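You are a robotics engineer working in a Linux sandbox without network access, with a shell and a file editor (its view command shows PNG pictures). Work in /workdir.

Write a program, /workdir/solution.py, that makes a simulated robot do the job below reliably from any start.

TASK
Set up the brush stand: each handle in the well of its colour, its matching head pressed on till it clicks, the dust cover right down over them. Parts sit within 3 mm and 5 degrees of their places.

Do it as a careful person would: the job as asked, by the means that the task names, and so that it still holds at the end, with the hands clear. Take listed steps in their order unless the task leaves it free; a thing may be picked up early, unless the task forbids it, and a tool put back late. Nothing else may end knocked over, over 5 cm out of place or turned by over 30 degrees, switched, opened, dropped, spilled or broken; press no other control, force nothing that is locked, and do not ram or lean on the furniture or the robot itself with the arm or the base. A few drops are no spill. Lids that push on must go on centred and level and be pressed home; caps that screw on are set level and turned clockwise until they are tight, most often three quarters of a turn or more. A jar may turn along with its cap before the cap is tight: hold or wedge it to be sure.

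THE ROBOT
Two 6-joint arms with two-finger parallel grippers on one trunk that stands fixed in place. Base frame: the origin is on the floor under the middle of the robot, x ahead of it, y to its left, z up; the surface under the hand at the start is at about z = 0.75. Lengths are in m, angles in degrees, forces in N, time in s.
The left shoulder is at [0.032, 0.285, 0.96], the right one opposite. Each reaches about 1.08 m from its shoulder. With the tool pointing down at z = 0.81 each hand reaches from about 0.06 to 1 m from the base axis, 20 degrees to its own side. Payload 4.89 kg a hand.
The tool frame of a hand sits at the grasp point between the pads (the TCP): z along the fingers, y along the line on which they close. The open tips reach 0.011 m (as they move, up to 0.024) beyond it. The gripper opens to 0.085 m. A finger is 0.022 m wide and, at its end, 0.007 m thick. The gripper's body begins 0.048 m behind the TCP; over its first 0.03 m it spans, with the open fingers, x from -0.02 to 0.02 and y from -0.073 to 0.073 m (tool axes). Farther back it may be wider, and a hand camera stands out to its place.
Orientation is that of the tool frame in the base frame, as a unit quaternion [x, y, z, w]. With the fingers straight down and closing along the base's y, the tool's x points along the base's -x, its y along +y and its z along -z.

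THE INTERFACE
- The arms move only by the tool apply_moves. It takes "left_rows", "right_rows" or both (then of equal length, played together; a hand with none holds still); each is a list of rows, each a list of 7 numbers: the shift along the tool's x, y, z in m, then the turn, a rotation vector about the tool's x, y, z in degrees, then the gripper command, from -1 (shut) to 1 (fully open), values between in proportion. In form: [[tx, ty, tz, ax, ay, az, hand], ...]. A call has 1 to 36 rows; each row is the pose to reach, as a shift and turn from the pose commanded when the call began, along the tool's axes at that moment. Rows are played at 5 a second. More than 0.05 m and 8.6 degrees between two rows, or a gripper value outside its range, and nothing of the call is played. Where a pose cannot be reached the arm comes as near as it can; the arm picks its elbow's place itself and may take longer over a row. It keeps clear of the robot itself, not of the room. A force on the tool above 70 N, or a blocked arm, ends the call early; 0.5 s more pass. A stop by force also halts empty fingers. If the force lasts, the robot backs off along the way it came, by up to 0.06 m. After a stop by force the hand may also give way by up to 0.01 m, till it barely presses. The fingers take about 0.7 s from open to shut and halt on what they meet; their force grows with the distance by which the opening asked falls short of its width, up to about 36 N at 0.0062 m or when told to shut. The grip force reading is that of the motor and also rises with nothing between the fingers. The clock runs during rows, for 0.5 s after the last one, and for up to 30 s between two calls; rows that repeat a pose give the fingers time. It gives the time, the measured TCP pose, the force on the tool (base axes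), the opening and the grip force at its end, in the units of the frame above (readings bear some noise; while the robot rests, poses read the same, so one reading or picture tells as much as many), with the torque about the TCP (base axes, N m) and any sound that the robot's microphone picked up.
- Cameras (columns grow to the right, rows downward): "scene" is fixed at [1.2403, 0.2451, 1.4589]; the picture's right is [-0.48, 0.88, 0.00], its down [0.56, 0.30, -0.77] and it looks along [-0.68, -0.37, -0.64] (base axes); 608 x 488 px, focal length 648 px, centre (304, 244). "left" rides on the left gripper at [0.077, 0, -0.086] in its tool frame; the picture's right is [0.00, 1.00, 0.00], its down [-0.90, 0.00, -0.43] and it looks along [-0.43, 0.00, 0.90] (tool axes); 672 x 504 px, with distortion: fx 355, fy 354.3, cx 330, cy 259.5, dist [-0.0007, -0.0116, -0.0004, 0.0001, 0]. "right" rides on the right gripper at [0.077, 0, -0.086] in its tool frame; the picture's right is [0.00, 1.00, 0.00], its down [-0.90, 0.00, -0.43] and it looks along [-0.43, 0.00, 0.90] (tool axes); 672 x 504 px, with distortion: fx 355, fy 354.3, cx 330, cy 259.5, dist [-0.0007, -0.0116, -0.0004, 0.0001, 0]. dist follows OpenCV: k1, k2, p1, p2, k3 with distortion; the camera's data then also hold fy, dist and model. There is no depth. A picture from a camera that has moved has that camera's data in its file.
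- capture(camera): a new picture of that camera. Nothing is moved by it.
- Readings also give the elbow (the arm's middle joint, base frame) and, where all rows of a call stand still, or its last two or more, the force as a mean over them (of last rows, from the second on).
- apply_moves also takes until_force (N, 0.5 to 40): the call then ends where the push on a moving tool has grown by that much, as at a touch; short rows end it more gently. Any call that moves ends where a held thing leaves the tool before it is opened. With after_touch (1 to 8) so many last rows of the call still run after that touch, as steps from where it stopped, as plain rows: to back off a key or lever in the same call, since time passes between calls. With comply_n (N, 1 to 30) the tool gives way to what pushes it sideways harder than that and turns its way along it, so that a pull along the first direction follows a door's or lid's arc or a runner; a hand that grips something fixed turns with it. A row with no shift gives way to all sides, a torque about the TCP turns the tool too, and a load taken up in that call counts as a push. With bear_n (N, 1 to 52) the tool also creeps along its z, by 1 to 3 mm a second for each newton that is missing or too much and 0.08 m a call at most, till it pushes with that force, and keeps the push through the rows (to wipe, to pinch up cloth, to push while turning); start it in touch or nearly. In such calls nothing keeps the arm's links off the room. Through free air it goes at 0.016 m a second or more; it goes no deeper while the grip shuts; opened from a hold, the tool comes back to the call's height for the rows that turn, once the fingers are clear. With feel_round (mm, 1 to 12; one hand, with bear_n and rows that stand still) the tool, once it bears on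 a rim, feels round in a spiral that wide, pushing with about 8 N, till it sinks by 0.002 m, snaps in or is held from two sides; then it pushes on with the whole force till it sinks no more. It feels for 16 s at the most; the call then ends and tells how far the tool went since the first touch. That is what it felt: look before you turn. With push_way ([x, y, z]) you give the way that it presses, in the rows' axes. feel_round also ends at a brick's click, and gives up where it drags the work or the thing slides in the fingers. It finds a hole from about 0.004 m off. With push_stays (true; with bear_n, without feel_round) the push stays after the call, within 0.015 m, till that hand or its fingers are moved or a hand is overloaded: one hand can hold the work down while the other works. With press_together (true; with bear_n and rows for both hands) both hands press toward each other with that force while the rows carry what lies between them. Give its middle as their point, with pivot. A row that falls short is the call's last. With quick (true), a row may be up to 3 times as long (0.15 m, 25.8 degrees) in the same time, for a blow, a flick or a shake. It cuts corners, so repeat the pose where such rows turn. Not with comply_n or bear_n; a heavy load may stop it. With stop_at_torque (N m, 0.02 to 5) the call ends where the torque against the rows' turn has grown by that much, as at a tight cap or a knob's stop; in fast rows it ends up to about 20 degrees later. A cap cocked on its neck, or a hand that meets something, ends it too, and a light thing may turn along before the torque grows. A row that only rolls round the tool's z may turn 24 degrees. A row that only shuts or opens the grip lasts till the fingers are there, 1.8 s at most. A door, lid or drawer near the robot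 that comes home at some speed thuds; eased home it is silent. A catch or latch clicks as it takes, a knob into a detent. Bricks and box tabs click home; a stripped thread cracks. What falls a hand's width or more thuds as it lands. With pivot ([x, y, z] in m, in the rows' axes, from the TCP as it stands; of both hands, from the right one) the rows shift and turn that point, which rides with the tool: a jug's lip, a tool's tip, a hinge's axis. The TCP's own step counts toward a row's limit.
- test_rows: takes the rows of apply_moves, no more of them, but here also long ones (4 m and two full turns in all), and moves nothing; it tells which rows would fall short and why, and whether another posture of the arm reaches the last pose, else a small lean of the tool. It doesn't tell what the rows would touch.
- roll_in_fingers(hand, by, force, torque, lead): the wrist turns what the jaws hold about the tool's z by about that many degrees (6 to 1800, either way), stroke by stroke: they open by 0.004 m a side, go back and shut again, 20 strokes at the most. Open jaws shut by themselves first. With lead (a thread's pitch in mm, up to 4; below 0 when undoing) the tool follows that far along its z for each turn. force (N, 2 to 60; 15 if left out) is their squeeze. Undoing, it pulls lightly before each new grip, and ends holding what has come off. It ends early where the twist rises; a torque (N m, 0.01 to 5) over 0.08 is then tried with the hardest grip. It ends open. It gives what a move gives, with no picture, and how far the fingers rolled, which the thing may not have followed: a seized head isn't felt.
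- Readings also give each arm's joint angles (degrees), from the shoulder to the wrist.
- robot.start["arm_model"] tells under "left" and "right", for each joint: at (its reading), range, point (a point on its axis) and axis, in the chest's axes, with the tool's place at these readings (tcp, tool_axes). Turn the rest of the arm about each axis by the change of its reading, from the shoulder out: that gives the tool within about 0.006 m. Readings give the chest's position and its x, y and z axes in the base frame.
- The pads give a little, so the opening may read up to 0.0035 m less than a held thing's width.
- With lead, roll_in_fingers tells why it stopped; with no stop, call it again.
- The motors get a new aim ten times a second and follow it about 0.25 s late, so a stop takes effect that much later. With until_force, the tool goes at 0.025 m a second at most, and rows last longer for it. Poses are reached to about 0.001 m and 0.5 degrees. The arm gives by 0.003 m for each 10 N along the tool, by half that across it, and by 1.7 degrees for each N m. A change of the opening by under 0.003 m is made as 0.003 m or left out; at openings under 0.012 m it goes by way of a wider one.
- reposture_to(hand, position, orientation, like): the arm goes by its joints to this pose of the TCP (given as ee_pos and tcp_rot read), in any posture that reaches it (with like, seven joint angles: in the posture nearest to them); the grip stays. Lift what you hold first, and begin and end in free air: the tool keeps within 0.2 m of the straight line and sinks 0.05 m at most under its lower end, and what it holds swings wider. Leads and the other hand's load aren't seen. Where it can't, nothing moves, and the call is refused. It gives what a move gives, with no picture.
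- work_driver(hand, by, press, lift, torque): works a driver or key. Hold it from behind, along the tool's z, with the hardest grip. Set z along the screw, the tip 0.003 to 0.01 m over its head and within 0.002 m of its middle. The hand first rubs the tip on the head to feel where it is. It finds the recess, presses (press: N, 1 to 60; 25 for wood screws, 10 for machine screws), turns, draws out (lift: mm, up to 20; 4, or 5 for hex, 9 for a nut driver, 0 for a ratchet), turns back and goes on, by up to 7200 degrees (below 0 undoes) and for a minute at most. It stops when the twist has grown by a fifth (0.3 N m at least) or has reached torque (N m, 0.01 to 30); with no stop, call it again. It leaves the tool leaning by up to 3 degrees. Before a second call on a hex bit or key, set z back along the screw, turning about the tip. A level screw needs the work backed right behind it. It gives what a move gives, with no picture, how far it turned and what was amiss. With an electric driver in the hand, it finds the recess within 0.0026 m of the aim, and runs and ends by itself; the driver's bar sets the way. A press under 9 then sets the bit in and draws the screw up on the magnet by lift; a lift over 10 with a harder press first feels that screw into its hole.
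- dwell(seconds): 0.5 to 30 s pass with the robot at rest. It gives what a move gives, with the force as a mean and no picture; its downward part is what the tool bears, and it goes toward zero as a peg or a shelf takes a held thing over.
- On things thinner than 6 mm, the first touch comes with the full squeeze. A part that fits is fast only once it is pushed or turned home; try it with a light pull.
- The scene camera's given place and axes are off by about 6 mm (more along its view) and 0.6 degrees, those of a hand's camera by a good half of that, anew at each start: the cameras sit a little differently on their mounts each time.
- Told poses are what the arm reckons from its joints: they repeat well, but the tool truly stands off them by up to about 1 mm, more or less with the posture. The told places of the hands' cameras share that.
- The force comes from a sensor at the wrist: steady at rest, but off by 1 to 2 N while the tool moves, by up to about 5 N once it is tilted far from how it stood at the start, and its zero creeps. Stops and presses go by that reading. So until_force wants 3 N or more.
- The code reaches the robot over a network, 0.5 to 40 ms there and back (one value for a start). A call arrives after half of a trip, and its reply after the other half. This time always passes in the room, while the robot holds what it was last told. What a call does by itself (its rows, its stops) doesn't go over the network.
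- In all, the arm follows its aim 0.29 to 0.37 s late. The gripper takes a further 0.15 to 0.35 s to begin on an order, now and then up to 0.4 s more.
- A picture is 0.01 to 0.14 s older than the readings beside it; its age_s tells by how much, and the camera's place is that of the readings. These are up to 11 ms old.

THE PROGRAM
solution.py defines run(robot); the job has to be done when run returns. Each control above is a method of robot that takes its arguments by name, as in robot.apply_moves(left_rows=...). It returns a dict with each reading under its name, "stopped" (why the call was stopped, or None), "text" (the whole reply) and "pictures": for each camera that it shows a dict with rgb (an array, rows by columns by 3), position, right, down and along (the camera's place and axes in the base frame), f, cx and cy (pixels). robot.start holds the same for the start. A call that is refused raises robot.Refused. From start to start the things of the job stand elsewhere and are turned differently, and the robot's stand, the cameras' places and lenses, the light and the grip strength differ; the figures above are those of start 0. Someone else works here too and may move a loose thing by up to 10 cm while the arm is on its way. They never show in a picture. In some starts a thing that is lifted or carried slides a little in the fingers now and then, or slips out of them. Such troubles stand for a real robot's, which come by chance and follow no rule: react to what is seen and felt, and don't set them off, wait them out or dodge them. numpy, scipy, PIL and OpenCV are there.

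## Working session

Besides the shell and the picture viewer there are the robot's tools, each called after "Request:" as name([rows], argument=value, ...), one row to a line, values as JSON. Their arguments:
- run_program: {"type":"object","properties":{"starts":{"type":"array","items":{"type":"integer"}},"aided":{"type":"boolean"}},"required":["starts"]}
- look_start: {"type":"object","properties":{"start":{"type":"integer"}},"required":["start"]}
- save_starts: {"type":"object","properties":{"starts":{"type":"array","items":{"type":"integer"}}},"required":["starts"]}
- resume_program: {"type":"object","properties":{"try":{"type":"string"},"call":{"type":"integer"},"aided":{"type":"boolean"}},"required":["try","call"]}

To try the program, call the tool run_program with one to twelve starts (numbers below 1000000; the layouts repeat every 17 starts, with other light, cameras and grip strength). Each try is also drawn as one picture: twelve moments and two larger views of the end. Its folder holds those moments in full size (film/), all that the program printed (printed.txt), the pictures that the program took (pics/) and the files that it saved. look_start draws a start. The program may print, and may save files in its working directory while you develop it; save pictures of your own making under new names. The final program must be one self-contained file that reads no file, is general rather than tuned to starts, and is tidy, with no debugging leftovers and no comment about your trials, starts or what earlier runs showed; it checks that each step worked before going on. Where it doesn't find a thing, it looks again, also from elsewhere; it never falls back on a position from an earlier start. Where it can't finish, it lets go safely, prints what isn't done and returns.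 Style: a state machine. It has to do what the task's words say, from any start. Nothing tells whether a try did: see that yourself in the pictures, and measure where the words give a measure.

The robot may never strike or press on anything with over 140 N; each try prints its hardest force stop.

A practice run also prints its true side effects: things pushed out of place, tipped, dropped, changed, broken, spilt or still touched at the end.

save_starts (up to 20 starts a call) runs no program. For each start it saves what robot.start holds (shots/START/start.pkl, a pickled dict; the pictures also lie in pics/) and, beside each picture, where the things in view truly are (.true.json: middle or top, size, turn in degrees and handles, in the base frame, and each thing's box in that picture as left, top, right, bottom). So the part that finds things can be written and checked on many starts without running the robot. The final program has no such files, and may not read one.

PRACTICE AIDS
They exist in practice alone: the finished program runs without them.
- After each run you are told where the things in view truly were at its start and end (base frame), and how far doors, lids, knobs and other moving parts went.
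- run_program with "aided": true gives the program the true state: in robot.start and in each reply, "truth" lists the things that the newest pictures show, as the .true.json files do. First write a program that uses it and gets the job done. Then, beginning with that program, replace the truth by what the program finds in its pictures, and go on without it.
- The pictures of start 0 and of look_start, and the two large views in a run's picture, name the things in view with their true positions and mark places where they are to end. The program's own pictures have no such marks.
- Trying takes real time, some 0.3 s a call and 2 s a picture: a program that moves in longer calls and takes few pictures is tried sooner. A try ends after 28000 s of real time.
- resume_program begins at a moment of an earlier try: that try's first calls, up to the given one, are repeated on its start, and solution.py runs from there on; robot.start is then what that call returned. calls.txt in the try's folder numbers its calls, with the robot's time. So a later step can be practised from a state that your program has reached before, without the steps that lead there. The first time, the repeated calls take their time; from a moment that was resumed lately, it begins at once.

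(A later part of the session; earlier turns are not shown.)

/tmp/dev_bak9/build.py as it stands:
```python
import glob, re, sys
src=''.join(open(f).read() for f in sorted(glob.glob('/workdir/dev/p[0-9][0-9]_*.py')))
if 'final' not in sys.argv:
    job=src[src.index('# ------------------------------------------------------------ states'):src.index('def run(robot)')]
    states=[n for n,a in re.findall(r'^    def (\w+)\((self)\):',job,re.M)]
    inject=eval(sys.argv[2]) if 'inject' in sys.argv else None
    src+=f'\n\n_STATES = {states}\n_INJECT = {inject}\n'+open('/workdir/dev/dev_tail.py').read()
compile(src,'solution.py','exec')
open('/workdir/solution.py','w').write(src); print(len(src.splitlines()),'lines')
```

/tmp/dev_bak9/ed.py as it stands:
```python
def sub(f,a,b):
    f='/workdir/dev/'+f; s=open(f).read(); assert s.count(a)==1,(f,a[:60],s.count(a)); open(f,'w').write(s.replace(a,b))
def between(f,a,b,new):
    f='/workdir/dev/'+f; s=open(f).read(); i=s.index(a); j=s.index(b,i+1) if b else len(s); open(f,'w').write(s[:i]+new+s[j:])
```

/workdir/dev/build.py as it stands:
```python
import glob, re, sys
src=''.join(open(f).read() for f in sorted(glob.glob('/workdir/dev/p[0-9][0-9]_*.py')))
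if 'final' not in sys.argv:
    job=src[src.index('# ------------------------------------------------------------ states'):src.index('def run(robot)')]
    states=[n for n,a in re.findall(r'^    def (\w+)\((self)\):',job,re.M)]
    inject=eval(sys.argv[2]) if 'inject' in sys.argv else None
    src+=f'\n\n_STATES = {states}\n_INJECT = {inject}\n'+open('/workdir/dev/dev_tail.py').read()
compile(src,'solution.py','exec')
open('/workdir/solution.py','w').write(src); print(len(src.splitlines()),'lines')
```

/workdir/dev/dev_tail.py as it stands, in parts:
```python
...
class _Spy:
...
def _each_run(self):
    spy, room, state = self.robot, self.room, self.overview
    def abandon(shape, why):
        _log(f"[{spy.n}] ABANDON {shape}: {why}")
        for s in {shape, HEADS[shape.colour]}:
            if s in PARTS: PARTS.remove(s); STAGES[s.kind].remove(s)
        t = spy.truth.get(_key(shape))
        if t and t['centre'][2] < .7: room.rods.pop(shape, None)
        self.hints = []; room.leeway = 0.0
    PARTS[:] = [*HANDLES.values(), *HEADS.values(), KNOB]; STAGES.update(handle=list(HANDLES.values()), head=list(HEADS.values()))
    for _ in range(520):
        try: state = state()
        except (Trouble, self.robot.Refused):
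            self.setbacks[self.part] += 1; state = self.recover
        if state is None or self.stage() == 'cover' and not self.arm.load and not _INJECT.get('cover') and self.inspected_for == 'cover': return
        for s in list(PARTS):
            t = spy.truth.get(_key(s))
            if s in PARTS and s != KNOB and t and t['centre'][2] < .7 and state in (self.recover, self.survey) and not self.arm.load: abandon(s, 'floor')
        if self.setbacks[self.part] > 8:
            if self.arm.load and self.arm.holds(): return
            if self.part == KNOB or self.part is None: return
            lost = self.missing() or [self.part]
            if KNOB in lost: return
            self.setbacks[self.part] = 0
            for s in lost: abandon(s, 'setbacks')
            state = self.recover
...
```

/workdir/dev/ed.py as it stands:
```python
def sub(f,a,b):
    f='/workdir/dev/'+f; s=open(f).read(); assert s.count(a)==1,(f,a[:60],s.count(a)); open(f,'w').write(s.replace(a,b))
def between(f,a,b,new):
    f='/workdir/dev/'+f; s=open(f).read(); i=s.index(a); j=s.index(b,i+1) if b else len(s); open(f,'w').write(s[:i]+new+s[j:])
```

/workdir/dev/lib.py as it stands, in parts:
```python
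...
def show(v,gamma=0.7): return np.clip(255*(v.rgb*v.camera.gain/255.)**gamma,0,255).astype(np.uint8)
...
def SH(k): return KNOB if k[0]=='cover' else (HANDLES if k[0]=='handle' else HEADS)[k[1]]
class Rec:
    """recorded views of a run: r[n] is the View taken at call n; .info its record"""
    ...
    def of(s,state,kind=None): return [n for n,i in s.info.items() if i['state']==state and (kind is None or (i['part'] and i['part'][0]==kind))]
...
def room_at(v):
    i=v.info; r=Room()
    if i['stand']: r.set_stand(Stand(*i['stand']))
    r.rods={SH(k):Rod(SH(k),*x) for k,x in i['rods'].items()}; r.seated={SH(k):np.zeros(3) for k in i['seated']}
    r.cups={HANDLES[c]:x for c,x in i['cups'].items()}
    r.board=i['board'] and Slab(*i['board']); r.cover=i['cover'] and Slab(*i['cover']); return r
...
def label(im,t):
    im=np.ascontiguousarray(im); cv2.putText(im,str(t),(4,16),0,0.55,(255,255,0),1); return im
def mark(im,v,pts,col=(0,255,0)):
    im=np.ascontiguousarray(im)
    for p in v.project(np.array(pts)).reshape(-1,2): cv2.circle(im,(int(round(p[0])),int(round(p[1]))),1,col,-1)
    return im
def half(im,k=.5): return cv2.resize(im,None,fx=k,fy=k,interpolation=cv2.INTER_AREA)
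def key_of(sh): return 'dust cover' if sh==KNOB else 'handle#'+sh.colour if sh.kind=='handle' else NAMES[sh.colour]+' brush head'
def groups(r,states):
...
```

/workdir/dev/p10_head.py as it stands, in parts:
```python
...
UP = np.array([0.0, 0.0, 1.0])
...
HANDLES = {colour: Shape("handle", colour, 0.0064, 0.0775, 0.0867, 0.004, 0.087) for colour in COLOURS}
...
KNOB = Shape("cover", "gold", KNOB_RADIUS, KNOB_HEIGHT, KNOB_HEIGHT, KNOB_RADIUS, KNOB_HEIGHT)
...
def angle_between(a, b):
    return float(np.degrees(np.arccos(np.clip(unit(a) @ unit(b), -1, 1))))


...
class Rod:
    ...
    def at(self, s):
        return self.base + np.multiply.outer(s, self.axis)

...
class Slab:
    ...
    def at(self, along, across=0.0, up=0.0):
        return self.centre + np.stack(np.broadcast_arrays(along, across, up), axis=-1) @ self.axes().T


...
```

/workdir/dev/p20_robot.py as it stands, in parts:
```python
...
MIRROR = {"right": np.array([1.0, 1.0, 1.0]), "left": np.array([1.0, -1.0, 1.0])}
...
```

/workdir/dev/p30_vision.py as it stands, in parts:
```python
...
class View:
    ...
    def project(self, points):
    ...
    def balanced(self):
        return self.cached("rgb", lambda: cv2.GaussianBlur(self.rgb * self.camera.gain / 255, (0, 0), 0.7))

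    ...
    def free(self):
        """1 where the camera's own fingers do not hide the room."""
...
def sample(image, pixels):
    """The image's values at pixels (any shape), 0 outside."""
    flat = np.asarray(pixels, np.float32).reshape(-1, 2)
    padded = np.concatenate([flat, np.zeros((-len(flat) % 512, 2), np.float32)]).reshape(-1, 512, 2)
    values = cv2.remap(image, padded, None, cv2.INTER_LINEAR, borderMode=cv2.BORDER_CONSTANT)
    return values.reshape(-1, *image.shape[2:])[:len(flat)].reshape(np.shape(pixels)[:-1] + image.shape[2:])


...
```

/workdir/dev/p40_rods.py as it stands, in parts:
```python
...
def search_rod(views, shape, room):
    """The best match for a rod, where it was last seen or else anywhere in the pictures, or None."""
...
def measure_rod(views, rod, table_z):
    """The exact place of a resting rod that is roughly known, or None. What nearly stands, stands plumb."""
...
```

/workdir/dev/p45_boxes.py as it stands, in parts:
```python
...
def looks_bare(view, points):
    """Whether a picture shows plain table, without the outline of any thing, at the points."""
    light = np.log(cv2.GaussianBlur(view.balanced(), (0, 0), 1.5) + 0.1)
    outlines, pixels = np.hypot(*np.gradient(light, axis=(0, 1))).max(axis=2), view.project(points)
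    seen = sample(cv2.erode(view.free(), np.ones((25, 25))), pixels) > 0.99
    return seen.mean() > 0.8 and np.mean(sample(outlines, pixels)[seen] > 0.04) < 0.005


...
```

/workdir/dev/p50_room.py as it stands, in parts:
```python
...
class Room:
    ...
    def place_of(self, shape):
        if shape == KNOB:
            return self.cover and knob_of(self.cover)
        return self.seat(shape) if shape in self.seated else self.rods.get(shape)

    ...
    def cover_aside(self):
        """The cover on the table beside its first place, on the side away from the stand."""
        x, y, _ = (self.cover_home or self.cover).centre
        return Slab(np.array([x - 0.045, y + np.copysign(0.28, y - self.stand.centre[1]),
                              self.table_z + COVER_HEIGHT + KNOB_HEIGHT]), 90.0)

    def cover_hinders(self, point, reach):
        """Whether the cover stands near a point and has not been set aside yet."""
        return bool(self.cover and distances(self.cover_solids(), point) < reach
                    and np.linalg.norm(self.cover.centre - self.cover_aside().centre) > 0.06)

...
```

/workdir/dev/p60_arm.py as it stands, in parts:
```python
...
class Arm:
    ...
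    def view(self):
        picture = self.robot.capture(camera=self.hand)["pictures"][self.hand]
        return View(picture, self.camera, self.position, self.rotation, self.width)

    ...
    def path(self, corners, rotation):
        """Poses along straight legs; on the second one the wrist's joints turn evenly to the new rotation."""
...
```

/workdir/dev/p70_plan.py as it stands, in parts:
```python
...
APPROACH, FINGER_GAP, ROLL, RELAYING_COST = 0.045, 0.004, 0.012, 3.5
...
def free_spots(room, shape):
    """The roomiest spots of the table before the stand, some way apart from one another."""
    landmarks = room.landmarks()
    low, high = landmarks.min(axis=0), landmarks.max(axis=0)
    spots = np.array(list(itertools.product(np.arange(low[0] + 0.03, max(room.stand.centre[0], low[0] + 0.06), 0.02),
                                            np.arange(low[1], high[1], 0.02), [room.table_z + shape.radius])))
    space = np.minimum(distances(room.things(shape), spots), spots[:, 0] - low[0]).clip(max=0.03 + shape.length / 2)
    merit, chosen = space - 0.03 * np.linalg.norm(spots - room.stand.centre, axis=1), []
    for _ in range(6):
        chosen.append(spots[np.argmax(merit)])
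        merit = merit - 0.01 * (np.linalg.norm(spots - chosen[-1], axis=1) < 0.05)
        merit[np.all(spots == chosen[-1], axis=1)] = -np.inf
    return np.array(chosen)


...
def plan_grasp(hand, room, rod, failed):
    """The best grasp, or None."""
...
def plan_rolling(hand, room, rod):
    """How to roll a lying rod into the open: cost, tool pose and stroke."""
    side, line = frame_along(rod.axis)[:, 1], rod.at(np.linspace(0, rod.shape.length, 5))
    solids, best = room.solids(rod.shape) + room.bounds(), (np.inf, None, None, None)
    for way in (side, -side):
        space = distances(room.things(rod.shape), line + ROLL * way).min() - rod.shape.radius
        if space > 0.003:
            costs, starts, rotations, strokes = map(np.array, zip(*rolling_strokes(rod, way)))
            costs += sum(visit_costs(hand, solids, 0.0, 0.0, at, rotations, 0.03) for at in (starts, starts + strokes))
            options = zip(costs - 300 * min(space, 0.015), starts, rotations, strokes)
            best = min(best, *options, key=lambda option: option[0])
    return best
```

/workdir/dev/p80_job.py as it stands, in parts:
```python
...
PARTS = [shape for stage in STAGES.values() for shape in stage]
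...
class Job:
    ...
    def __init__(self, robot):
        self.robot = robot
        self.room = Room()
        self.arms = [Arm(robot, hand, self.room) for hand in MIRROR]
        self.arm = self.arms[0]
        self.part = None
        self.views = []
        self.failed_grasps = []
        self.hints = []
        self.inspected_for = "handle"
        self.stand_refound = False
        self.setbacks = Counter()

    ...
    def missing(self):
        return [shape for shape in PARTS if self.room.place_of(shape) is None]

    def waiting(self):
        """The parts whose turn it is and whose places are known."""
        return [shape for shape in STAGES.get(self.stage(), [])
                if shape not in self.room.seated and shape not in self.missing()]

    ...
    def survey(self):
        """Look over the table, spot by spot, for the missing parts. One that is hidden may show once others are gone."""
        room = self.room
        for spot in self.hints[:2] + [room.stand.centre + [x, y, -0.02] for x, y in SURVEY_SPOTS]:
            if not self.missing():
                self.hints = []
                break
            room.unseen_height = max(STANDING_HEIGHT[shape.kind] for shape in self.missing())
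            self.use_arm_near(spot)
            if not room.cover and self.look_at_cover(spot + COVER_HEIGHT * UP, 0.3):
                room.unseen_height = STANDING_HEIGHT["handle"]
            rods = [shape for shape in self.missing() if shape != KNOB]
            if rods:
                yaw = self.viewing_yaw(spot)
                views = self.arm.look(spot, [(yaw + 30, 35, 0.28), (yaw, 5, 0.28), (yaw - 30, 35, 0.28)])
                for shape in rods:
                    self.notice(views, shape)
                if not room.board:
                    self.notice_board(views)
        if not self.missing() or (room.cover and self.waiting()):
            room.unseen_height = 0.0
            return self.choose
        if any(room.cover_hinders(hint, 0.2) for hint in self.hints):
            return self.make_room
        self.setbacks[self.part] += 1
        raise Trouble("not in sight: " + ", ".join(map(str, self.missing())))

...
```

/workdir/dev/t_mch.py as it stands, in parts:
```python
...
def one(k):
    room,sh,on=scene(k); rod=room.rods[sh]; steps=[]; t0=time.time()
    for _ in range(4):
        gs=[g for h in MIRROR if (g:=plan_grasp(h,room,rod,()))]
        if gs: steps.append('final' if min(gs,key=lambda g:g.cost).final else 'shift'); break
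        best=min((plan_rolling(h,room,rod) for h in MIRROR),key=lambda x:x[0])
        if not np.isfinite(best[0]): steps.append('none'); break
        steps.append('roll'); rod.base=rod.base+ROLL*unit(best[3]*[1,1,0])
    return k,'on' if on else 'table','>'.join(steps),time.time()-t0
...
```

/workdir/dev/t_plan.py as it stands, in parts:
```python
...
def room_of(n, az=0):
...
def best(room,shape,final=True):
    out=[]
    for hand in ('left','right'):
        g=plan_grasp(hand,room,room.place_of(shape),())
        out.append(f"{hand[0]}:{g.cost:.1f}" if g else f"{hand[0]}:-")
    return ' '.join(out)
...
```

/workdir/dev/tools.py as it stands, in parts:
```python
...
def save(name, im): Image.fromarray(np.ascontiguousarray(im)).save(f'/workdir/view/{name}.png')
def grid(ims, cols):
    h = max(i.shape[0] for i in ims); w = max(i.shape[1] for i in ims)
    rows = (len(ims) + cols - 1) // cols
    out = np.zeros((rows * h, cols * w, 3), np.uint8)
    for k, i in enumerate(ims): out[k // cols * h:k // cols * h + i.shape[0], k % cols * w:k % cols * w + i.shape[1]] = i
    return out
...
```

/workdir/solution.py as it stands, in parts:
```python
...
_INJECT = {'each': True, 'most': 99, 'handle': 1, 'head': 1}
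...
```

```bash
cd /workdir/dev; cat t_plan.py | head -30; cat > t_new.py <<'EOF'
from lib import *
def plans(room,sh):
    out=[]
    for hand in MIRROR:
        g=plan_grasp(hand,room,room.place_of(sh),[]); out.append(g and (round(g.cost,1),g.final,round(g.width,3)))
    return out
for run,col,n in [('1045','teal',170),('1047','blue',156)]:
    r=Rec('026_start'+run); sh=HANDLES[col]
    for g in [g for g in groups(r,('survey',)) if g[0]>=n][:3]:
        V=[r[k] for k in g]; room=room_at(V[0]); t0=time.time(); rod=search_rod(V,sh,room); m=rod and measure_rod(V,rod,room.table_z)
        print(run,g,m and ((m.at(.0435)-V[0].info['truth'][key_of(sh)]['centre'])*1000,round(angle_between(m.axis,UP))),bool(rod),round(time.time()-t0,1))
        if m: room.rods[sh]=m; print('   ',plans(room,sh))
for run,part,n in [('1042',('handle','teal'),308),('1043',('handle','yellow'),283),('1045',('handle','pink'),485),('1046',('handle','blue'),307),('1040',('head','blue'),606)]:
    r=Rec('026_start'+run); room=room_at(r[n]); sh=SH(part); rod=room.place_of(sh)
    print(run,part,plans(room,sh),room.cover_hinders(rod.at(sh.length/2),.1))
    if part[0]=='handle':
        room.cover_wanted_aside=True; print('   cover',plans(room,KNOB)); room.cover_home,room.cover,room.cover_wanted_aside=room.cover,room.cover_aside(),False
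        print('   then',plans(room,sh),[round(plan_rolling(h,room,rod)[0],1) for h in MIRROR])
EOF
python3 t_new.py
```

```text
from lib import *
import json
def things(n):
    seen=[]
    for f in sorted(glob.glob(f'/workdir/shots/{n}/pics/*.true.json')):
        for t in json.load(open(f))['things']:
            if not any(t['name']==u['name'] and t['centre']==u['centre'] for u in seen): seen.append(t)
    by={}
    for t in seen: by.setdefault(t['name'],[]).append(t)
    return by
def room_of(n, az=0):
    by=things(n); room=Room()
    s=by['brush stand'][0]; room.set_stand(Stand(np.array([*s['centre'][:2],.792]),s['yaw'],COLOURS))
    b=by['brush head board'][0]; room.board=Slab(np.array([*b['centre'][:2],.75+BOARD_RIM]),b['yaw'])
    c=by['dust cover'][0]; room.cover=Slab(np.array([*c['centre'][:2],.928]),c['yaw'])
    for col,h in zip(('purple','pink','yellow','blue','teal'),sorted(by['brush handle'],key=lambda t:t['centre'][1])):
        foot=np.array([*h['centre'][:2],.758]); room.rods[HANDLES[col]]=Rod(HANDLES[col],foot,UP); room.cups[col]=foot
    for col in COLOURS:
        t=by[NAMES[col]+' brush head'][0]; sh=HEADS[col]; tilt=np.radians(t['tilt'])
        ax=UP*np.cos(tilt)+heading(float(az))*np.sin(tilt)
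        room.rods[sh]=Rod(sh,np.array(t['centre'])-ax*sh.length/2,ax)
    return room
def best(room,shape,final=True):
    out=[]
    for hand in ('left','right'):
        g=plan_grasp(hand,room,room.place_of(shape),())
        out.append(f"{hand[0]}:{g.cost:.1f}" if g else f"{hand[0]}:-")
    return ' '.join(out)
if __name__=='__main__':
  for n in range(17):
1045 [170, 172, 174] (array([-0.26,  0.04,  0.17]), 46) True 0.4
    [(np.float64(3.6), False, 0.013), (np.float64(3.6), False, 0.013)]
1045 [176, 178, 180] (array([-0.79, -0.21,  0.33]), 45) True 0.4
    [(np.float64(3.6), False, 0.013), (np.float64(3.6), False, 0.013)]
1045 [182, 184, 186] None False 0.3
1047 [160, 162, 164] (array([-0.3 , -0.18, -0.31]), 47) True 0.3
    [(np.float64(0.0), True, 0.013), (np.float64(0.1), True, 0.013)]
1047 [166, 168, 170] None False 0.3
1047 [172, 174, 176] None False 0.4
1042 ('handle', 'teal') [None, None] True
   cover [None, (np.float64(3.5), False, 0.024)]
   then [(np.float64(0.2), True, 0.013), (np.float64(0.2), True, 0.013)] [inf, inf]
1043 ('handle', 'yellow') [None, None] True
   cover [None, (np.float64(3.5), False, 0.024)]
   then [None, (np.float64(6.9), False, 0.013)] [inf, inf]
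1045 ('handle', 'pink') [None, None] True
   cover [None, (np.float64(3.5), False, 0.024)]
   then [None, None] [np.float64(-2.9), np.float64(-2.9)]
1046 ('handle', 'blue') [None, None] True
   cover [None, (np.float64(3.5), False, 0.024)]
   then [None, None] [inf, inf]
1040 ('head', 'blue') [(np.float64(6.2), False, 0.041), None] False
```

```bash
cd /workdir/dev; python3 - <<'EOF'
from ed import *
sub('p70_plan.py','''line + ROLL * way).min() - rod.shape.radius''','''line + ROLL * way + 0.004 * UP).min() - rod.shape.radius''')
between('t_mch.py','    for _ in range(4):',"        best=min((plan_rolling","""    for _ in range(6):
        gs=[g for h in MIRROR if (g:=plan_grasp(h,room,rod,()))]
        if gs: steps.append('final' if min(gs,key=lambda g:g.cost).final else 'shift'); break
        if room.cover_hinders(rod.at(.0435),.1): room.cover_home,room.cover=room.cover,room.cover_aside(); steps.append('aside'); continue
        if not room.leeway: room.leeway=.04; steps.append('lee'); continue
""")
EOF
nproc; time python3 t_mch.py "range(120)"
```

```text
2
[(('on', 'aside>final'), 5), (('on', 'aside>lee>roll>shift'), 1), (('table', 'aside>lee>roll>shift'), 8), (('table', 'aside>shift'), 2), (('table', 'final'), 49), (('table', 'lee>none'), 1), (('table', 'lee>roll>final'), 1), (('table', 'lee>roll>roll>shift'), 3), (('table', 'lee>roll>shift'), 2), (('table', 'shift'), 48)] cpu max 21.076003313064575
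1 [80]
real	4m30.297s
user	8m53.044s
sys	0m2.361s
```

View /workdir/view/a.png

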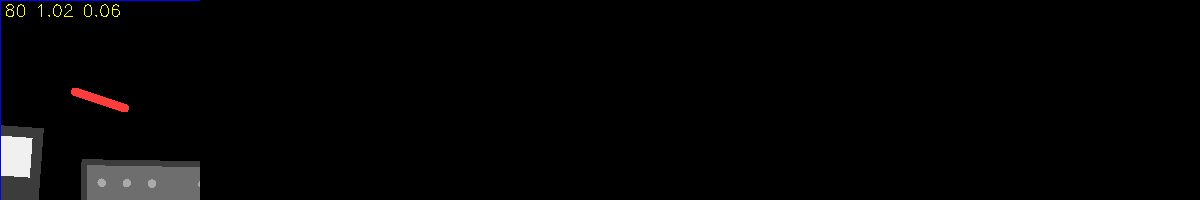

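```bash
cd /workdir/dev; cat > t_bare.py <<'EOF'
from t_plan import *
def frac(view,points):
    light = np.log(cv2.GaussianBlur(view.balanced(), (0, 0), 1.5) + 0.1)
    outlines, pixels = np.hypot(*np.gradient(light, axis=(0, 1))).max(axis=2), view.project(points)
    seen = sample(cv2.erode(view.free(), np.ones((25, 25))), pixels) > 0.99
    return seen.mean(), (np.percentile(sample(outlines, pixels)[seen],99.5) if seen.any() else 0)
along, across = np.meshgrid(np.linspace(-0.11, 0.11, 111), np.linspace(-0.04, 0.04, 41))
res={k:[] for k in('bare','back','front','board')}
for d in sorted(glob.glob('/workdir/runs/0[12]*_start*'))[::-1][:60]:
    if not glob.glob(d+'/rec.pkl'): continue
    r=Rec(d.split('/')[-1])
    for n in r.of('survey')[:3]+r.of('overview')[-2:]:
        v=r[n]; room=room_at(r[r.of('survey')[0]]) if r.of('survey') else None
        if not room or not room.cover: continue
        p=room.cover_aside()
        for k,sh in dict(bare=(0,0),back=(.14,0),front=(-.15,0),board=(0,-.1)).items():
            s,f=frac(v,p.at(along,across,-.17)+[*sh,0])
            if s>.8: res[k].append(f)
for k,x in res.items(): print(k,len(x),np.round(np.percentile(x,[0,5,25,50,75,95,100]),3).tolist() if x else '')
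for n in range(17):
    room=room_of(n); room.cover_wanted_aside=True; a=best(room,KNOB); room.cover_home,room.cover,room.cover_wanted_aside=room.cover,room.cover_aside(),False
    room.seated={s:np.zeros(3) for s in room.rods}; room.rods={}
    print(n,a,'|',best(room,KNOB),end='   ')
EOF
python3 t_bare.py
```

```text
bare 36 [0.014, 0.02, 0.022, 0.027, 0.139, 0.16, 0.176]
back 53 [0.157, 0.179, 0.214, 0.235, 0.252, 0.271, 0.29]
front 0 
board 86 [0.156, 0.171, 0.196, 0.238, 0.259, 0.274, 0.291]
0 l:3.5 r:- | l:0.3 r:-   1 l:3.5 r:- | l:0.4 r:-   2 l:3.5 r:- | l:0.7 r:-   3 l:3.5 r:- | l:0.6 r:-   4 l:3.5 r:- | l:0.0 r:-   5 l:3.5 r:- | l:0.1 r:-   6 l:3.5 r:- | l:0.1 r:-   7 l:3.5 r:5.1 | l:0.5 r:1.0   8 l:3.5 r:- | l:0.0 r:-   9 l:3.5 r:- | l:0.2 r:-   10 l:3.5 r:- | l:0.1 r:-   11 l:3.5 r:- | l:0.1 r:-   12 l:3.5 r:- | l:0.2 r:-   13 l:3.5 r:- | l:0.0 r:-   14 l:3.5 r:- | l:0.3 r:-   15 l:3.5 r:- | l:0.5 r:-   16 l:3.5 r:- | l:1.4 r:-   
```

```bash
cd /workdir/dev; sed -i 's/\[seen\] > 0.04) < 0.005/[seen] > 0.07) < 0.005/' p45_boxes.py; python3 - <<'EOF'
import sys; sys.path.insert(0,'/workdir/dev')
src=open('/workdir/dev/t_bare.py').read().split('res={')[0]; exec(src)
ims=[]
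for d in sorted(glob.glob('/workdir/runs/0[12]*_start*'))[::-1][:60]:
    if not glob.glob(d+'/rec.pkl'): continue
    r=Rec(d.split('/')[-1])
    if not r.of('survey'): continue
    room=room_at(r[r.of('survey')[0]])
    if not room.cover: continue
    P=room.cover_aside().at(along,across,-.17)
    for n in r.of('survey')[:3]+r.of('overview')[-2:]:
        v=r[n]; s,f=frac(v,P)
        if s>.8 and f>.035 and len(ims)<8: ims.append(label(half(mark(show(v),v,P[::10,::10].reshape(-1,3)),.45),f'{f:.2f}'))
save('a',grid(ims,4))
EOF
```

```text
(no output)
```

View /workdir/view/a.png

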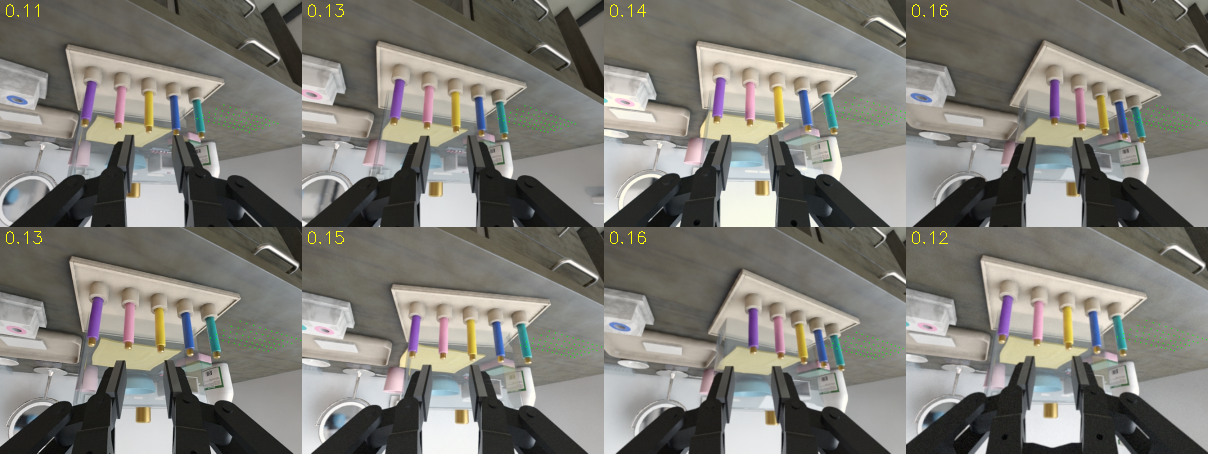

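```bash
cd /workdir/dev; python3 - <<'EOF'
from ed import *
sub('p80_job.py','''                self.hints = []
                break
''','''                break
''')
sub('p80_job.py','''        if not self.missing() or (room.cover and self.waiting()):
''','''        self.hints = self.hints if self.missing() else []
        if not self.missing() or (room.cover and self.waiting()):
''')
sub('dev_tail.py',"and not _INJECT.get('cover') and","and not _INJECT.get('cover') and not room.cover_home and")
sub('dev_tail.py',"if s in PARTS and s != KNOB and t and t['centre'][2] < .7 and state in (self.recover, self.survey) and not self.arm.load: abandon(s, 'floor')","if s in PARTS and s != KNOB and t and t['centre'][2] < .7 and state in (self.recover, self.survey) and not self.arm.load: abandon(s, 'floor'); self.room.seated.pop(s, None)")
EOF
python3 build.py inject "dict(each=True,most=99,handle=1,head=1)"
```

```text
2420 lines
```

Request:
run_program(starts=[1040,1042,1043,1045,1046,1047,1048,1049], aided=true)

```text
start 1040: the program ran to its end; ended at 1200 s after 612 calls; force stops 0; side effects: none; picture: runs/027_start1040/film.png
truly, at the start (base frame, m): brush stand middle [0.892, -0.142, 0.771], turned 98.0 degrees; brush handle middle [0.74, 0.181, 0.801], turned 86.0 degrees; brush handle middle [0.748, 0.307, 0.801], turned 86.0 degrees; brush handle middle [0.737, 0.139, 0.801], turned 86.0 degrees; brush handle middle [0.743, 0.223, 0.801], turned 86.0 degrees; brush handle middle [0.746, 0.265, 0.801], turned 86.0 degrees; dust cover middle [0.833, 0.217, 0.843], turned 86.0 degrees; powder brush head middle [0.769, -0.231, 0.788], turned 101.0 degrees; blusher brush head middle [0.793, -0.355, 0.785], turned 101.0 degrees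; contour brush head middle [0.777, -0.272, 0.782], turned 101.0 degrees; blending brush head middle [0.761, -0.19, 0.781], turned 101.0 degrees; shader brush head middle [0.84, -0.337, 0.757], turned 129.0 degrees; brush head board middle [0.777, -0.272, 0.758], turned -79.0 degrees; eyebrow pencil cap middle [0.855, -0.573, 0.755], turned 54.0 degrees; pencil drawer middle [0.75, -0.559, 0.691], slid to 0.068 (shut 0.0, open 0.19); handle board middle [0.793, 0.22, 0.765], turned -94.0 degrees
truly, at the end (base frame, m): brush stand middle [0.892, -0.142, 0.771], turned 98.0 degrees; brush handle middle [0.902, -0.217, 0.805], turned -64.0 degrees; brush handle middle [0.897, -0.18, 0.805], turned 80.0 degrees; brush handle middle [0.892, -0.142, 0.805], turned 81.0 degrees; brush handle middle [0.886, -0.104, 0.805], turned 80.0 degrees; brush handle middle [0.882, -0.067, 0.805], turned 107.0 degrees; dust cover middle [0.833, 0.217, 0.843], turned 86.0 degrees; powder brush head middle [0.902, -0.217, 0.87], turned -37.0 degrees; blusher brush head middle [0.897, -0.18, 0.867], turned 168.0 degrees; contour brush head middle [0.892, -0.141, 0.865], turned 52.0 degrees; blending brush head middle [0.886, -0.104, 0.864], turned -159.0 degrees; shader brush head middle [0.882, -0.067, 0.86], turned 33.0 degrees; brush head board middle [0.777, -0.272, 0.758], turned -79.0 degrees; brush pot middle [1.015, -0.175, 0.798], turned -90.0 degrees; lipstick cap middle [1.115, -0.165, 0.8], turned -73.0 degrees; lipstick middle [1.115, -0.165, 0.782], turned -73.0 degrees
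truly, parts that move: pencil drawer slides from 0 (shut) to 190 (open) mm: 68 at the start, 68 to 68 on the way, 68 at the end; top desk drawer slides from 0 (shut) to 343 (open) mm: 0 at the start, 0 to 0 on the way, 0 at the end

start 1042: the program ran to its end; ended at 560 s after 297 calls; force stops 0; side effects: bs teal handle on the floor; bs purple handle on the floor; bs blue handle on the floor; picture: runs/027_start1042/film.png
truly, at the start (base frame, m): brush stand middle [0.801, -0.122, 0.771], turned -84.0 degrees; brush handle middle [0.719, 0.111, 0.801], turned 87.0 degrees; brush handle middle [0.727, 0.237, 0.801], turned 87.0 degrees; brush handle middle [0.717, 0.069, 0.801], turned 87.0 degrees; brush handle middle [0.722, 0.153, 0.801], turned 87.0 degrees; brush handle middle [0.724, 0.195, 0.801], turned 87.0 degrees; dust cover middle [0.812, 0.147, 0.843], turned 87.0 degrees; powder brush head middle [0.727, -0.348, 0.788], turned 85.0 degrees; blusher brush head middle [0.715, -0.474, 0.785], turned 85.0 degrees; contour brush head middle [0.723, -0.39, 0.782], turned 85.0 degrees; blending brush head middle [0.731, -0.306, 0.781], turned 85.0 degrees; shader brush head middle [0.719, -0.432, 0.778], turned 85.0 degrees; brush head board middle [0.723, -0.39, 0.758], turned -95.0 degrees; handle board middle [0.772, 0.15, 0.765], turned -93.0 degrees; eyebrow pencil cap middle [0.805, -0.673, 0.755], turned 54.0 degrees
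truly, at the end (base frame, m): brush stand middle [0.801, -0.122, 0.771], turned -84.0 degrees; brush handle middle [0.793, -0.047, 0.805], turned 67.0 degrees; brush handle middle [0.953, -1.235, 0.007], turned -46.0 degrees; brush handle middle [0.919, -1.275, 0.006], turned 52.0 degrees; brush handle middle [0.805, -0.16, 0.805], turned -153.0 degrees; brush handle middle [0.913, -0.406, 0.007], turned 29.0 degrees; dust cover middle [0.812, 0.147, 0.843], turned 87.0 degrees; powder brush head middle [0.794, -0.046, 0.87], turned -19.0 degrees; blusher brush head middle [0.715, -0.474, 0.785], turned 85.0 degrees; contour brush head middle [0.723, -0.39, 0.782], turned 85.0 degrees; blending brush head middle [0.805, -0.16, 0.863], turned -61.0 degrees; shader brush head middle [0.719, -0.432, 0.778], turned 85.0 degrees; swatch tile middle [0.995, -0.08, 0.757], turned -86.0 degrees; vanity tray middle [0.995, -0.08, 0.761], turned -90.0 degrees; brush pot middle [0.965, -0.275, 0.798], turned -90.0 degrees; handle board middle [0.772, 0.15, 0.765], turned -93.0 degrees
truly, parts that move: top desk drawer slides from 0 (shut) to 343 (open) mm: 0 at the start, 0 to 0 on the way, 0 at the end; pencil drawer slides from 0 (shut) to 190 (open) mm: 68 at the start, 68 to 68 on the way, 68 at the end

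start 1043: the program ran to its end; ended at 1534 s after 802 calls; force stops 0; side effects: none; picture: runs/027_start1043/film.png
truly, at the start (base frame, m): brush stand middle [0.89, 0.022, 0.771], turned -88.0 degrees; brush handle middle [0.79, 0.222, 0.801], turned 91.0 degrees; brush handle middle [0.789, 0.348, 0.801], turned 91.0 degrees; brush handle middle [0.791, 0.18, 0.801], turned 91.0 degrees; brush handle middle [0.79, 0.264, 0.801], turned 91.0 degrees; brush handle middle [0.789, 0.306, 0.801], turned 91.0 degrees; dust cover middle [0.88, 0.265, 0.843], turned 91.0 degrees; powder brush head middle [0.796, -0.188, 0.788], turned 91.0 degrees; blusher brush head middle [0.798, -0.314, 0.785], turned 91.0 degrees; contour brush head middle [0.796, -0.23, 0.782], turned 91.0 degrees; blending brush head middle [0.749, -0.147, 0.757], turned -173.0 degrees; shader brush head middle [0.779, -0.267, 0.765], turned -87.0 degrees; brush head board middle [0.796, -0.23, 0.758], turned -89.0 degrees; handle board middle [0.84, 0.264, 0.765], turned -89.0 degrees
truly, at the end (base frame, m): brush stand middle [0.892, 0.022, 0.771], turned -88.0 degrees; brush handle middle [0.89, 0.098, 0.805], turned 59.0 degrees; brush handle middle [0.815, 0.016, 0.757], turned -162.0 degrees; brush handle middle [0.892, 0.022, 0.805], turned 86.0 degrees; brush handle middle [0.893, -0.016, 0.805], turned -149.0 degrees; brush handle middle [0.895, -0.054, 0.805], turned -167.0 degrees; dust cover middle [0.88, 0.265, 0.843], turned 91.0 degrees; powder brush head middle [0.89, 0.098, 0.87], turned 74.0 degrees; blusher brush head middle [0.798, -0.314, 0.785], turned 91.0 degrees; contour brush head middle [0.892, 0.022, 0.864], turned 106.0 degrees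; blending brush head middle [0.893, -0.016, 0.864], turned -117.0 degrees; shader brush head middle [0.894, -0.054, 0.86], turned -136.0 degrees; handle board middle [0.84, 0.264, 0.765], turned -89.0 degrees; swatch tile middle [1.045, 0.07, 0.757], turned -86.0 degrees; vanity tray middle [1.045, 0.07, 0.761], turned -90.0 degrees; brush pot middle [1.015, -0.125, 0.798], turned -90.0 degrees
truly, parts that move: spray bottle trigger turns from 0 (shut) to 20 (open) degrees: -0 at the start, -0 to -0 on the way, -0 at the end; pencil drawer slides from 0 (shut) to 190 (open) mm: 68 at the start, 68 to 68 on the way, 68 at the end; top desk drawer slides from 0 (shut) to 343 (open) mm: 0 at the start, 0 to 0 on the way, 0 at the end

start 1045: the program ran to its end; ended at 1659 s after 809 calls; force stops 0; side effects: none; picture: runs/027_start1045/film.png
truly, at the start (base frame, m): brush stand middle [0.76, -0.023, 0.771], turned -85.0 degrees; brush handle middle [0.671, 0.202, 0.801], turned 98.0 degrees; brush handle middle [0.653, 0.327, 0.801], turned 98.0 degrees; brush handle middle [0.677, 0.161, 0.801], turned 98.0 degrees; brush handle middle [0.665, 0.244, 0.801], turned 98.0 degrees; brush handle middle [0.659, 0.285, 0.801], turned 98.0 degrees; dust cover middle [0.754, 0.257, 0.843], turned 98.0 degrees; powder brush head middle [0.666, -0.242, 0.788], turned 91.0 degrees; blusher brush head middle [0.713, -0.368, 0.767], turned 11.0 degrees; contour brush head middle [0.667, -0.284, 0.782], turned 91.0 degrees; blending brush head middle [0.665, -0.2, 0.781], turned 91.0 degrees; shader brush head middle [0.668, -0.326, 0.778], turned 91.0 degrees; handle board middle [0.715, 0.251, 0.765], turned -82.0 degrees; brush head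 board middle [0.667, -0.284, 0.758], turned -89.0 degrees; microfibre cloth middle [0.967, 0.293, 0.753], its own corners [[0.851, 0.401, 0.753], [0.857, 0.184, 0.754], [1.077, 0.189, 0.753], [1.071, 0.406, 0.754]], 100% lying open; sponge middle [0.9, 0.48, 0.766]
truly, at the end (base frame, m): brush stand middle [0.76, -0.023, 0.771], turned -85.0 degrees; brush handle middle [0.753, 0.053, 0.805], turned 101.0 degrees; brush handle middle [0.646, 0.195, 0.764], turned -172.0 degrees; brush handle middle [0.761, -0.023, 0.805], turned 154.0 degrees; brush handle middle [0.764, -0.061, 0.805], turned -93.0 degrees; brush handle middle [0.767, -0.099, 0.805], turned 17.0 degrees; dust cover middle [0.76, -0.023, 0.847], turned 96.0 degrees; powder brush head middle [0.753, 0.053, 0.87], turned 120.0 degrees; blusher brush head middle [0.713, -0.368, 0.767], turned 11.0 degrees; contour brush head middle [0.858, -0.116, 0.759], turned 31.0 degrees; blending brush head middle [0.764, -0.061, 0.864], turned 39.0 degrees; shader brush head middle [0.767, -0.099, 0.861], turned 167.0 degrees; brush head board middle [0.667, -0.284, 0.758], turned -89.0 degrees; eyebrow pencil cap middle [0.755, -0.573, 0.755], turned 54.0 degrees; pencil drawer middle [0.65, -0.559, 0.691], slid to 0.068 (shut 0.0, open 0.19); handle board middle [0.715, 0.251, 0.765], turned -82.0 degrees
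truly, parts that move: pencil drawer slides from 0 (shut) to 190 (open) mm: 68 at the start, 68 to 68 on the way, 68 at the end; spray bottle trigger turns from 0 (shut) to 20 (open) degrees: -0 at the start, -0 to -0 on the way, -0 at the end; top desk drawer slides from 0 (shut) to 343 (open) mm: 0 at the start, 0 to 0 on the way, 0 at the end
The brush stand is set up.

start 1046: the program ran to its end; ended at 1087 s after 542 calls; force stops 0; side effects: bs purple handle on the floor; picture: runs/027_start1046/film.png
truly, at the start (base frame, m): brush stand middle [0.867, -0.075, 0.771], turned 86.0 degrees; brush handle middle [0.785, 0.138, 0.801], turned 101.0 degrees; brush handle middle [0.761, 0.261, 0.801], turned 101.0 degrees; brush handle middle [0.793, 0.097, 0.801], turned 101.0 degrees; brush handle middle [0.777, 0.179, 0.801], turned 101.0 degrees; brush handle middle [0.769, 0.22, 0.801], turned 101.0 degrees; dust cover middle [0.865, 0.196, 0.843], turned 101.0 degrees; powder brush head middle [0.808, -0.276, 0.788], turned 83.0 degrees; blusher brush head middle [0.698, -0.446, 0.76], turned 21.0 degrees; contour brush head middle [0.803, -0.318, 0.782], turned 83.0 degrees; blending brush head middle [0.813, -0.235, 0.781], turned 83.0 degrees; shader brush head middle [0.798, -0.36, 0.778], turned 83.0 degrees; handle board middle [0.826, 0.188, 0.765], turned -79.0 degrees
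truly, at the end (base frame, m): brush stand middle [0.867, -0.075, 0.771], turned 86.0 degrees; brush handle middle [0.862, -0.15, 0.805], turned -108.0 degrees; brush handle middle [0.864, -0.113, 0.805], turned -78.0 degrees; brush handle middle [0.345, 0.171, 0.007], turned 49.0 degrees; brush handle middle [0.87, -0.037, 0.805], turned 122.0 degrees; brush handle middle [0.872, 0.001, 0.805], turned -38.0 degrees; dust cover middle [0.865, 0.196, 0.843], turned 101.0 degrees; powder brush head middle [0.862, -0.15, 0.87], turned 68.0 degrees; blusher brush head middle [0.864, -0.113, 0.868], turned -165.0 degrees; contour brush head middle [0.803, -0.318, 0.782], turned 83.0 degrees; blending brush head middle [0.87, -0.037, 0.863], turned -32.0 degrees; shader brush head middle [0.872, 0.001, 0.861], turned -95.0 degrees; handle board middle [0.826, 0.188, 0.765], turned -79.0 degrees; swatch tile middle [1.045, -0.03, 0.757], turned -86.0 degrees; vanity tray middle [1.045, -0.03, 0.761], turned -90.0 degrees; brush pot middle [1.015, -0.225, 0.798], turned -90.0 degrees
truly, parts that move: spray bottle trigger turns from 0 (shut) to 20 (open) degrees: -0 at the start, -0 to -0 on the way, -0 at the end; top desk drawer slides from 0 (shut) to 343 (open) mm: 0 at the start, 0 to 0 on the way, 0 at the end; pencil drawer slides from 0 (shut) to 190 (open) mm: 68 at the start, 68 to 68 on the way, 68 at the end

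start 1047: the program ran to its end; ended at 1077 s after 539 calls; force stops 0; side effects: bs purple head on the floor; picture: runs/027_start1047/film.png
truly, at the start (base frame, m): brush stand middle [0.732, -0.059, 0.771], turned -43.0 degrees; brush handle middle [0.679, 0.157, 0.801], turned 95.0 degrees; brush handle middle [0.669, 0.283, 0.801], turned 95.0 degrees; brush handle middle [0.683, 0.115, 0.801], turned 95.0 degrees; brush handle middle [0.676, 0.199, 0.801], turned 95.0 degrees; brush handle middle [0.672, 0.241, 0.801], turned 95.0 degrees; dust cover middle [0.766, 0.206, 0.843], turned 95.0 degrees; powder brush head middle [0.705, -0.295, 0.788], turned 78.0 degrees; blusher brush head middle [0.679, -0.418, 0.785], turned 78.0 degrees; contour brush head middle [0.696, -0.336, 0.782], turned 78.0 degrees; blending brush head middle [0.714, -0.253, 0.781], turned 78.0 degrees; shader brush head middle [0.688, -0.377, 0.778], turned 78.0 degrees; brush head board middle [0.696, -0.336, 0.758], turned -102.0 degrees; handle board middle [0.726, 0.203, 0.765], turned -85.0 degrees; brush pot middle [0.915, -0.225, 0.798], turned -90.0 degrees; lipstick cap middle [1.015, -0.215, 0.8], turned -73.0 degrees
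truly, at the end (base frame, m): brush stand middle [0.732, -0.059, 0.771], turned -43.0 degrees; brush handle middle [0.677, -0.007, 0.805], turned 95.0 degrees; brush handle middle [0.704, -0.033, 0.805], turned -179.0 degrees; brush handle middle [0.732, -0.059, 0.805], turned 122.0 degrees; brush handle middle [0.76, -0.086, 0.805], turned -145.0 degrees; brush handle middle [0.787, -0.113, 0.805], turned 128.0 degrees; dust cover middle [0.766, 0.206, 0.843], turned 95.0 degrees; powder brush head middle [0.677, -0.007, 0.87], turned -64.0 degrees; blusher brush head middle [0.704, -0.033, 0.867], turned 6.0 degrees; contour brush head middle [1.049, 0.133, 0.009], turned -37.0 degrees; blending brush head middle [0.76, -0.086, 0.863], turned -17.0 degrees; shader brush head middle [0.787, -0.112, 0.861], turned 159.0 degrees; handle board middle [0.726, 0.203, 0.765], turned -85.0 degrees; swatch tile middle [0.945, -0.03, 0.757], turned -86.0 degrees; vanity tray middle [0.945, -0.03, 0.761], turned -90.0 degrees; microfibre cloth middle [0.967, 0.243, 0.753], its own corners [[0.851, 0.351, 0.753], [0.857, 0.134, 0.754], [1.077, 0.139, 0.753], [1.071, 0.356, 0.754]], 100% lying open
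truly, parts that move: spray bottle trigger turns from 0 (shut) to 20 (open) degrees: -0 at the start, -0 to -0 on the way, -0 at the end; pencil drawer slides from 0 (shut) to 190 (open) mm: 68 at the start, 68 to 68 on the way, 68 at the end; top desk drawer slides from 0 (shut) to 343 (open) mm: 0 at the start, 0 to 0 on the way, 0 at the end

start 1048: the program ran to its end; ended at 1246 s after 667 calls; force stops 0; side effects: bs purple head on the floor; bs yellow head on the floor; picture: runs/027_start1048/film.png
truly, at the start (base frame, m): brush stand middle [0.865, -0.017, 0.771], turned 107.0 degrees; brush handle middle [0.742, 0.23, 0.801], turned 89.0 degrees; brush handle middle [0.743, 0.356, 0.801], turned 89.0 degrees; brush handle middle [0.741, 0.188, 0.801], turned 89.0 degrees; brush handle middle [0.742, 0.272, 0.801], turned 89.0 degrees; brush handle middle [0.743, 0.314, 0.801], turned 89.0 degrees; dust cover middle [0.832, 0.271, 0.843], turned 89.0 degrees; powder brush head middle [0.734, -0.277, 0.762], turned -94.0 degrees; blusher brush head middle [0.747, -0.422, 0.76], turned 29.0 degrees; contour brush head middle [0.808, -0.3, 0.782], turned 105.0 degrees; blending brush head middle [0.826, -0.201, 0.757], turned 20.0 degrees; shader brush head middle [0.775, -0.366, 0.757], turned 81.0 degrees; brush head board middle [0.808, -0.3, 0.758], turned -75.0 degrees; handle board middle [0.792, 0.271, 0.765], turned -91.0 degrees; brush pot middle [1.015, -0.175, 0.798], turned -90.0 degrees; sponge middle [1.0, 0.48, 0.766]
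truly, at the end (base frame, m): brush stand middle [0.865, -0.017, 0.771], turned 107.0 degrees; brush handle middle [0.886, -0.09, 0.805], turned -153.0 degrees; brush handle middle [0.876, -0.054, 0.805], turned 83.0 degrees; brush handle middle [0.864, -0.017, 0.805], turned -174.0 degrees; brush handle middle [0.853, 0.02, 0.805], turned -163.0 degrees; brush handle middle [0.844, 0.056, 0.805], turned 94.0 degrees; dust cover middle [0.865, -0.017, 0.847], turned 107.0 degrees; powder brush head middle [0.886, -0.09, 0.87], turned -50.0 degrees; blusher brush head middle [0.876, -0.054, 0.867], turned -103.0 degrees; contour brush head middle [0.715, -0.293, 0.009], turned 41.0 degrees; blending brush head middle [0.261, 0.067, 0.007], turned 81.0 degrees; shader brush head middle [0.844, 0.056, 0.86], turned 2.0 degrees
truly, parts that move: spray bottle trigger turns from 0 (shut) to 20 (open) degrees: -0 at the start, -0 to -0 on the way, -0 at the end; top desk drawer slides from 0 (shut) to 343 (open) mm: 0 at the start, 0 to 0 on the way, 0 at the end; pencil drawer slides from 0 (shut) to 190 (open) mm: 68 at the start, 68 to 68 on the way, 68 at the end
The brush stand is set up.

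start 1049: the program ran to its end; ended at 1354 s after 650 calls; force stops 0; side effects: none; picture: runs/027_start1049/film.png
truly, at the start (base frame, m): brush stand middle [0.89, -0.021, 0.771], turned -91.0 degrees; brush handle middle [0.843, 0.227, 0.801], turned 86.0 degrees; brush handle middle [0.852, 0.353, 0.801], turned 86.0 degrees; brush handle middle [0.84, 0.186, 0.801], turned 86.0 degrees; brush handle middle [0.846, 0.269, 0.801], turned 86.0 degrees; brush handle middle [0.849, 0.311, 0.801], turned 86.0 degrees; dust cover middle [0.936, 0.263, 0.843], turned 86.0 degrees; powder brush head middle [0.859, -0.224, 0.788], turned 98.0 degrees; blusher brush head middle [0.827, -0.342, 0.766], turned -143.0 degrees; contour brush head middle [0.865, -0.266, 0.782], turned 98.0 degrees; blending brush head middle [0.853, -0.183, 0.781], turned 98.0 degrees; shader brush head middle [0.871, -0.308, 0.778], turned 98.0 degrees; handle board middle [0.896, 0.266, 0.765], turned -94.0 degrees; brush head board middle [0.865, -0.266, 0.758], turned -82.0 degrees
truly, at the end (base frame, m): brush stand middle [0.89, -0.021, 0.771], turned -91.0 degrees; brush handle middle [0.892, 0.056, 0.805], turned 76.0 degrees; brush handle middle [0.891, 0.018, 0.805], turned -102.0 degrees; brush handle middle [0.891, -0.021, 0.805], turned -147.0 degrees; brush handle middle [0.889, -0.058, 0.805], turned 112.0 degrees; brush handle middle [0.888, -0.097, 0.805], turned 93.0 degrees; dust cover middle [0.89, -0.021, 0.847], turned 89.0 degrees; powder brush head middle [0.892, 0.056, 0.87], turned 101.0 degrees; blusher brush head middle [0.891, 0.018, 0.868], turned -113.0 degrees; contour brush head middle [0.89, -0.021, 0.864], turned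 -158.0 degrees; blending brush head middle [0.89, -0.058, 0.864], turned 29.0 degrees; shader brush head middle [0.888, -0.097, 0.86], turned 25.0 degrees
truly, parts that move: top desk drawer slides from 0 (shut) to 343 (open) mm: 0 at the start, 0 to 0 on the way, 0 at the end; pencil drawer slides from 0 (shut) to 190 (open) mm: 68 at the start, 68 to 68 on the way, 68 at the end
The brush stand is set up.
```

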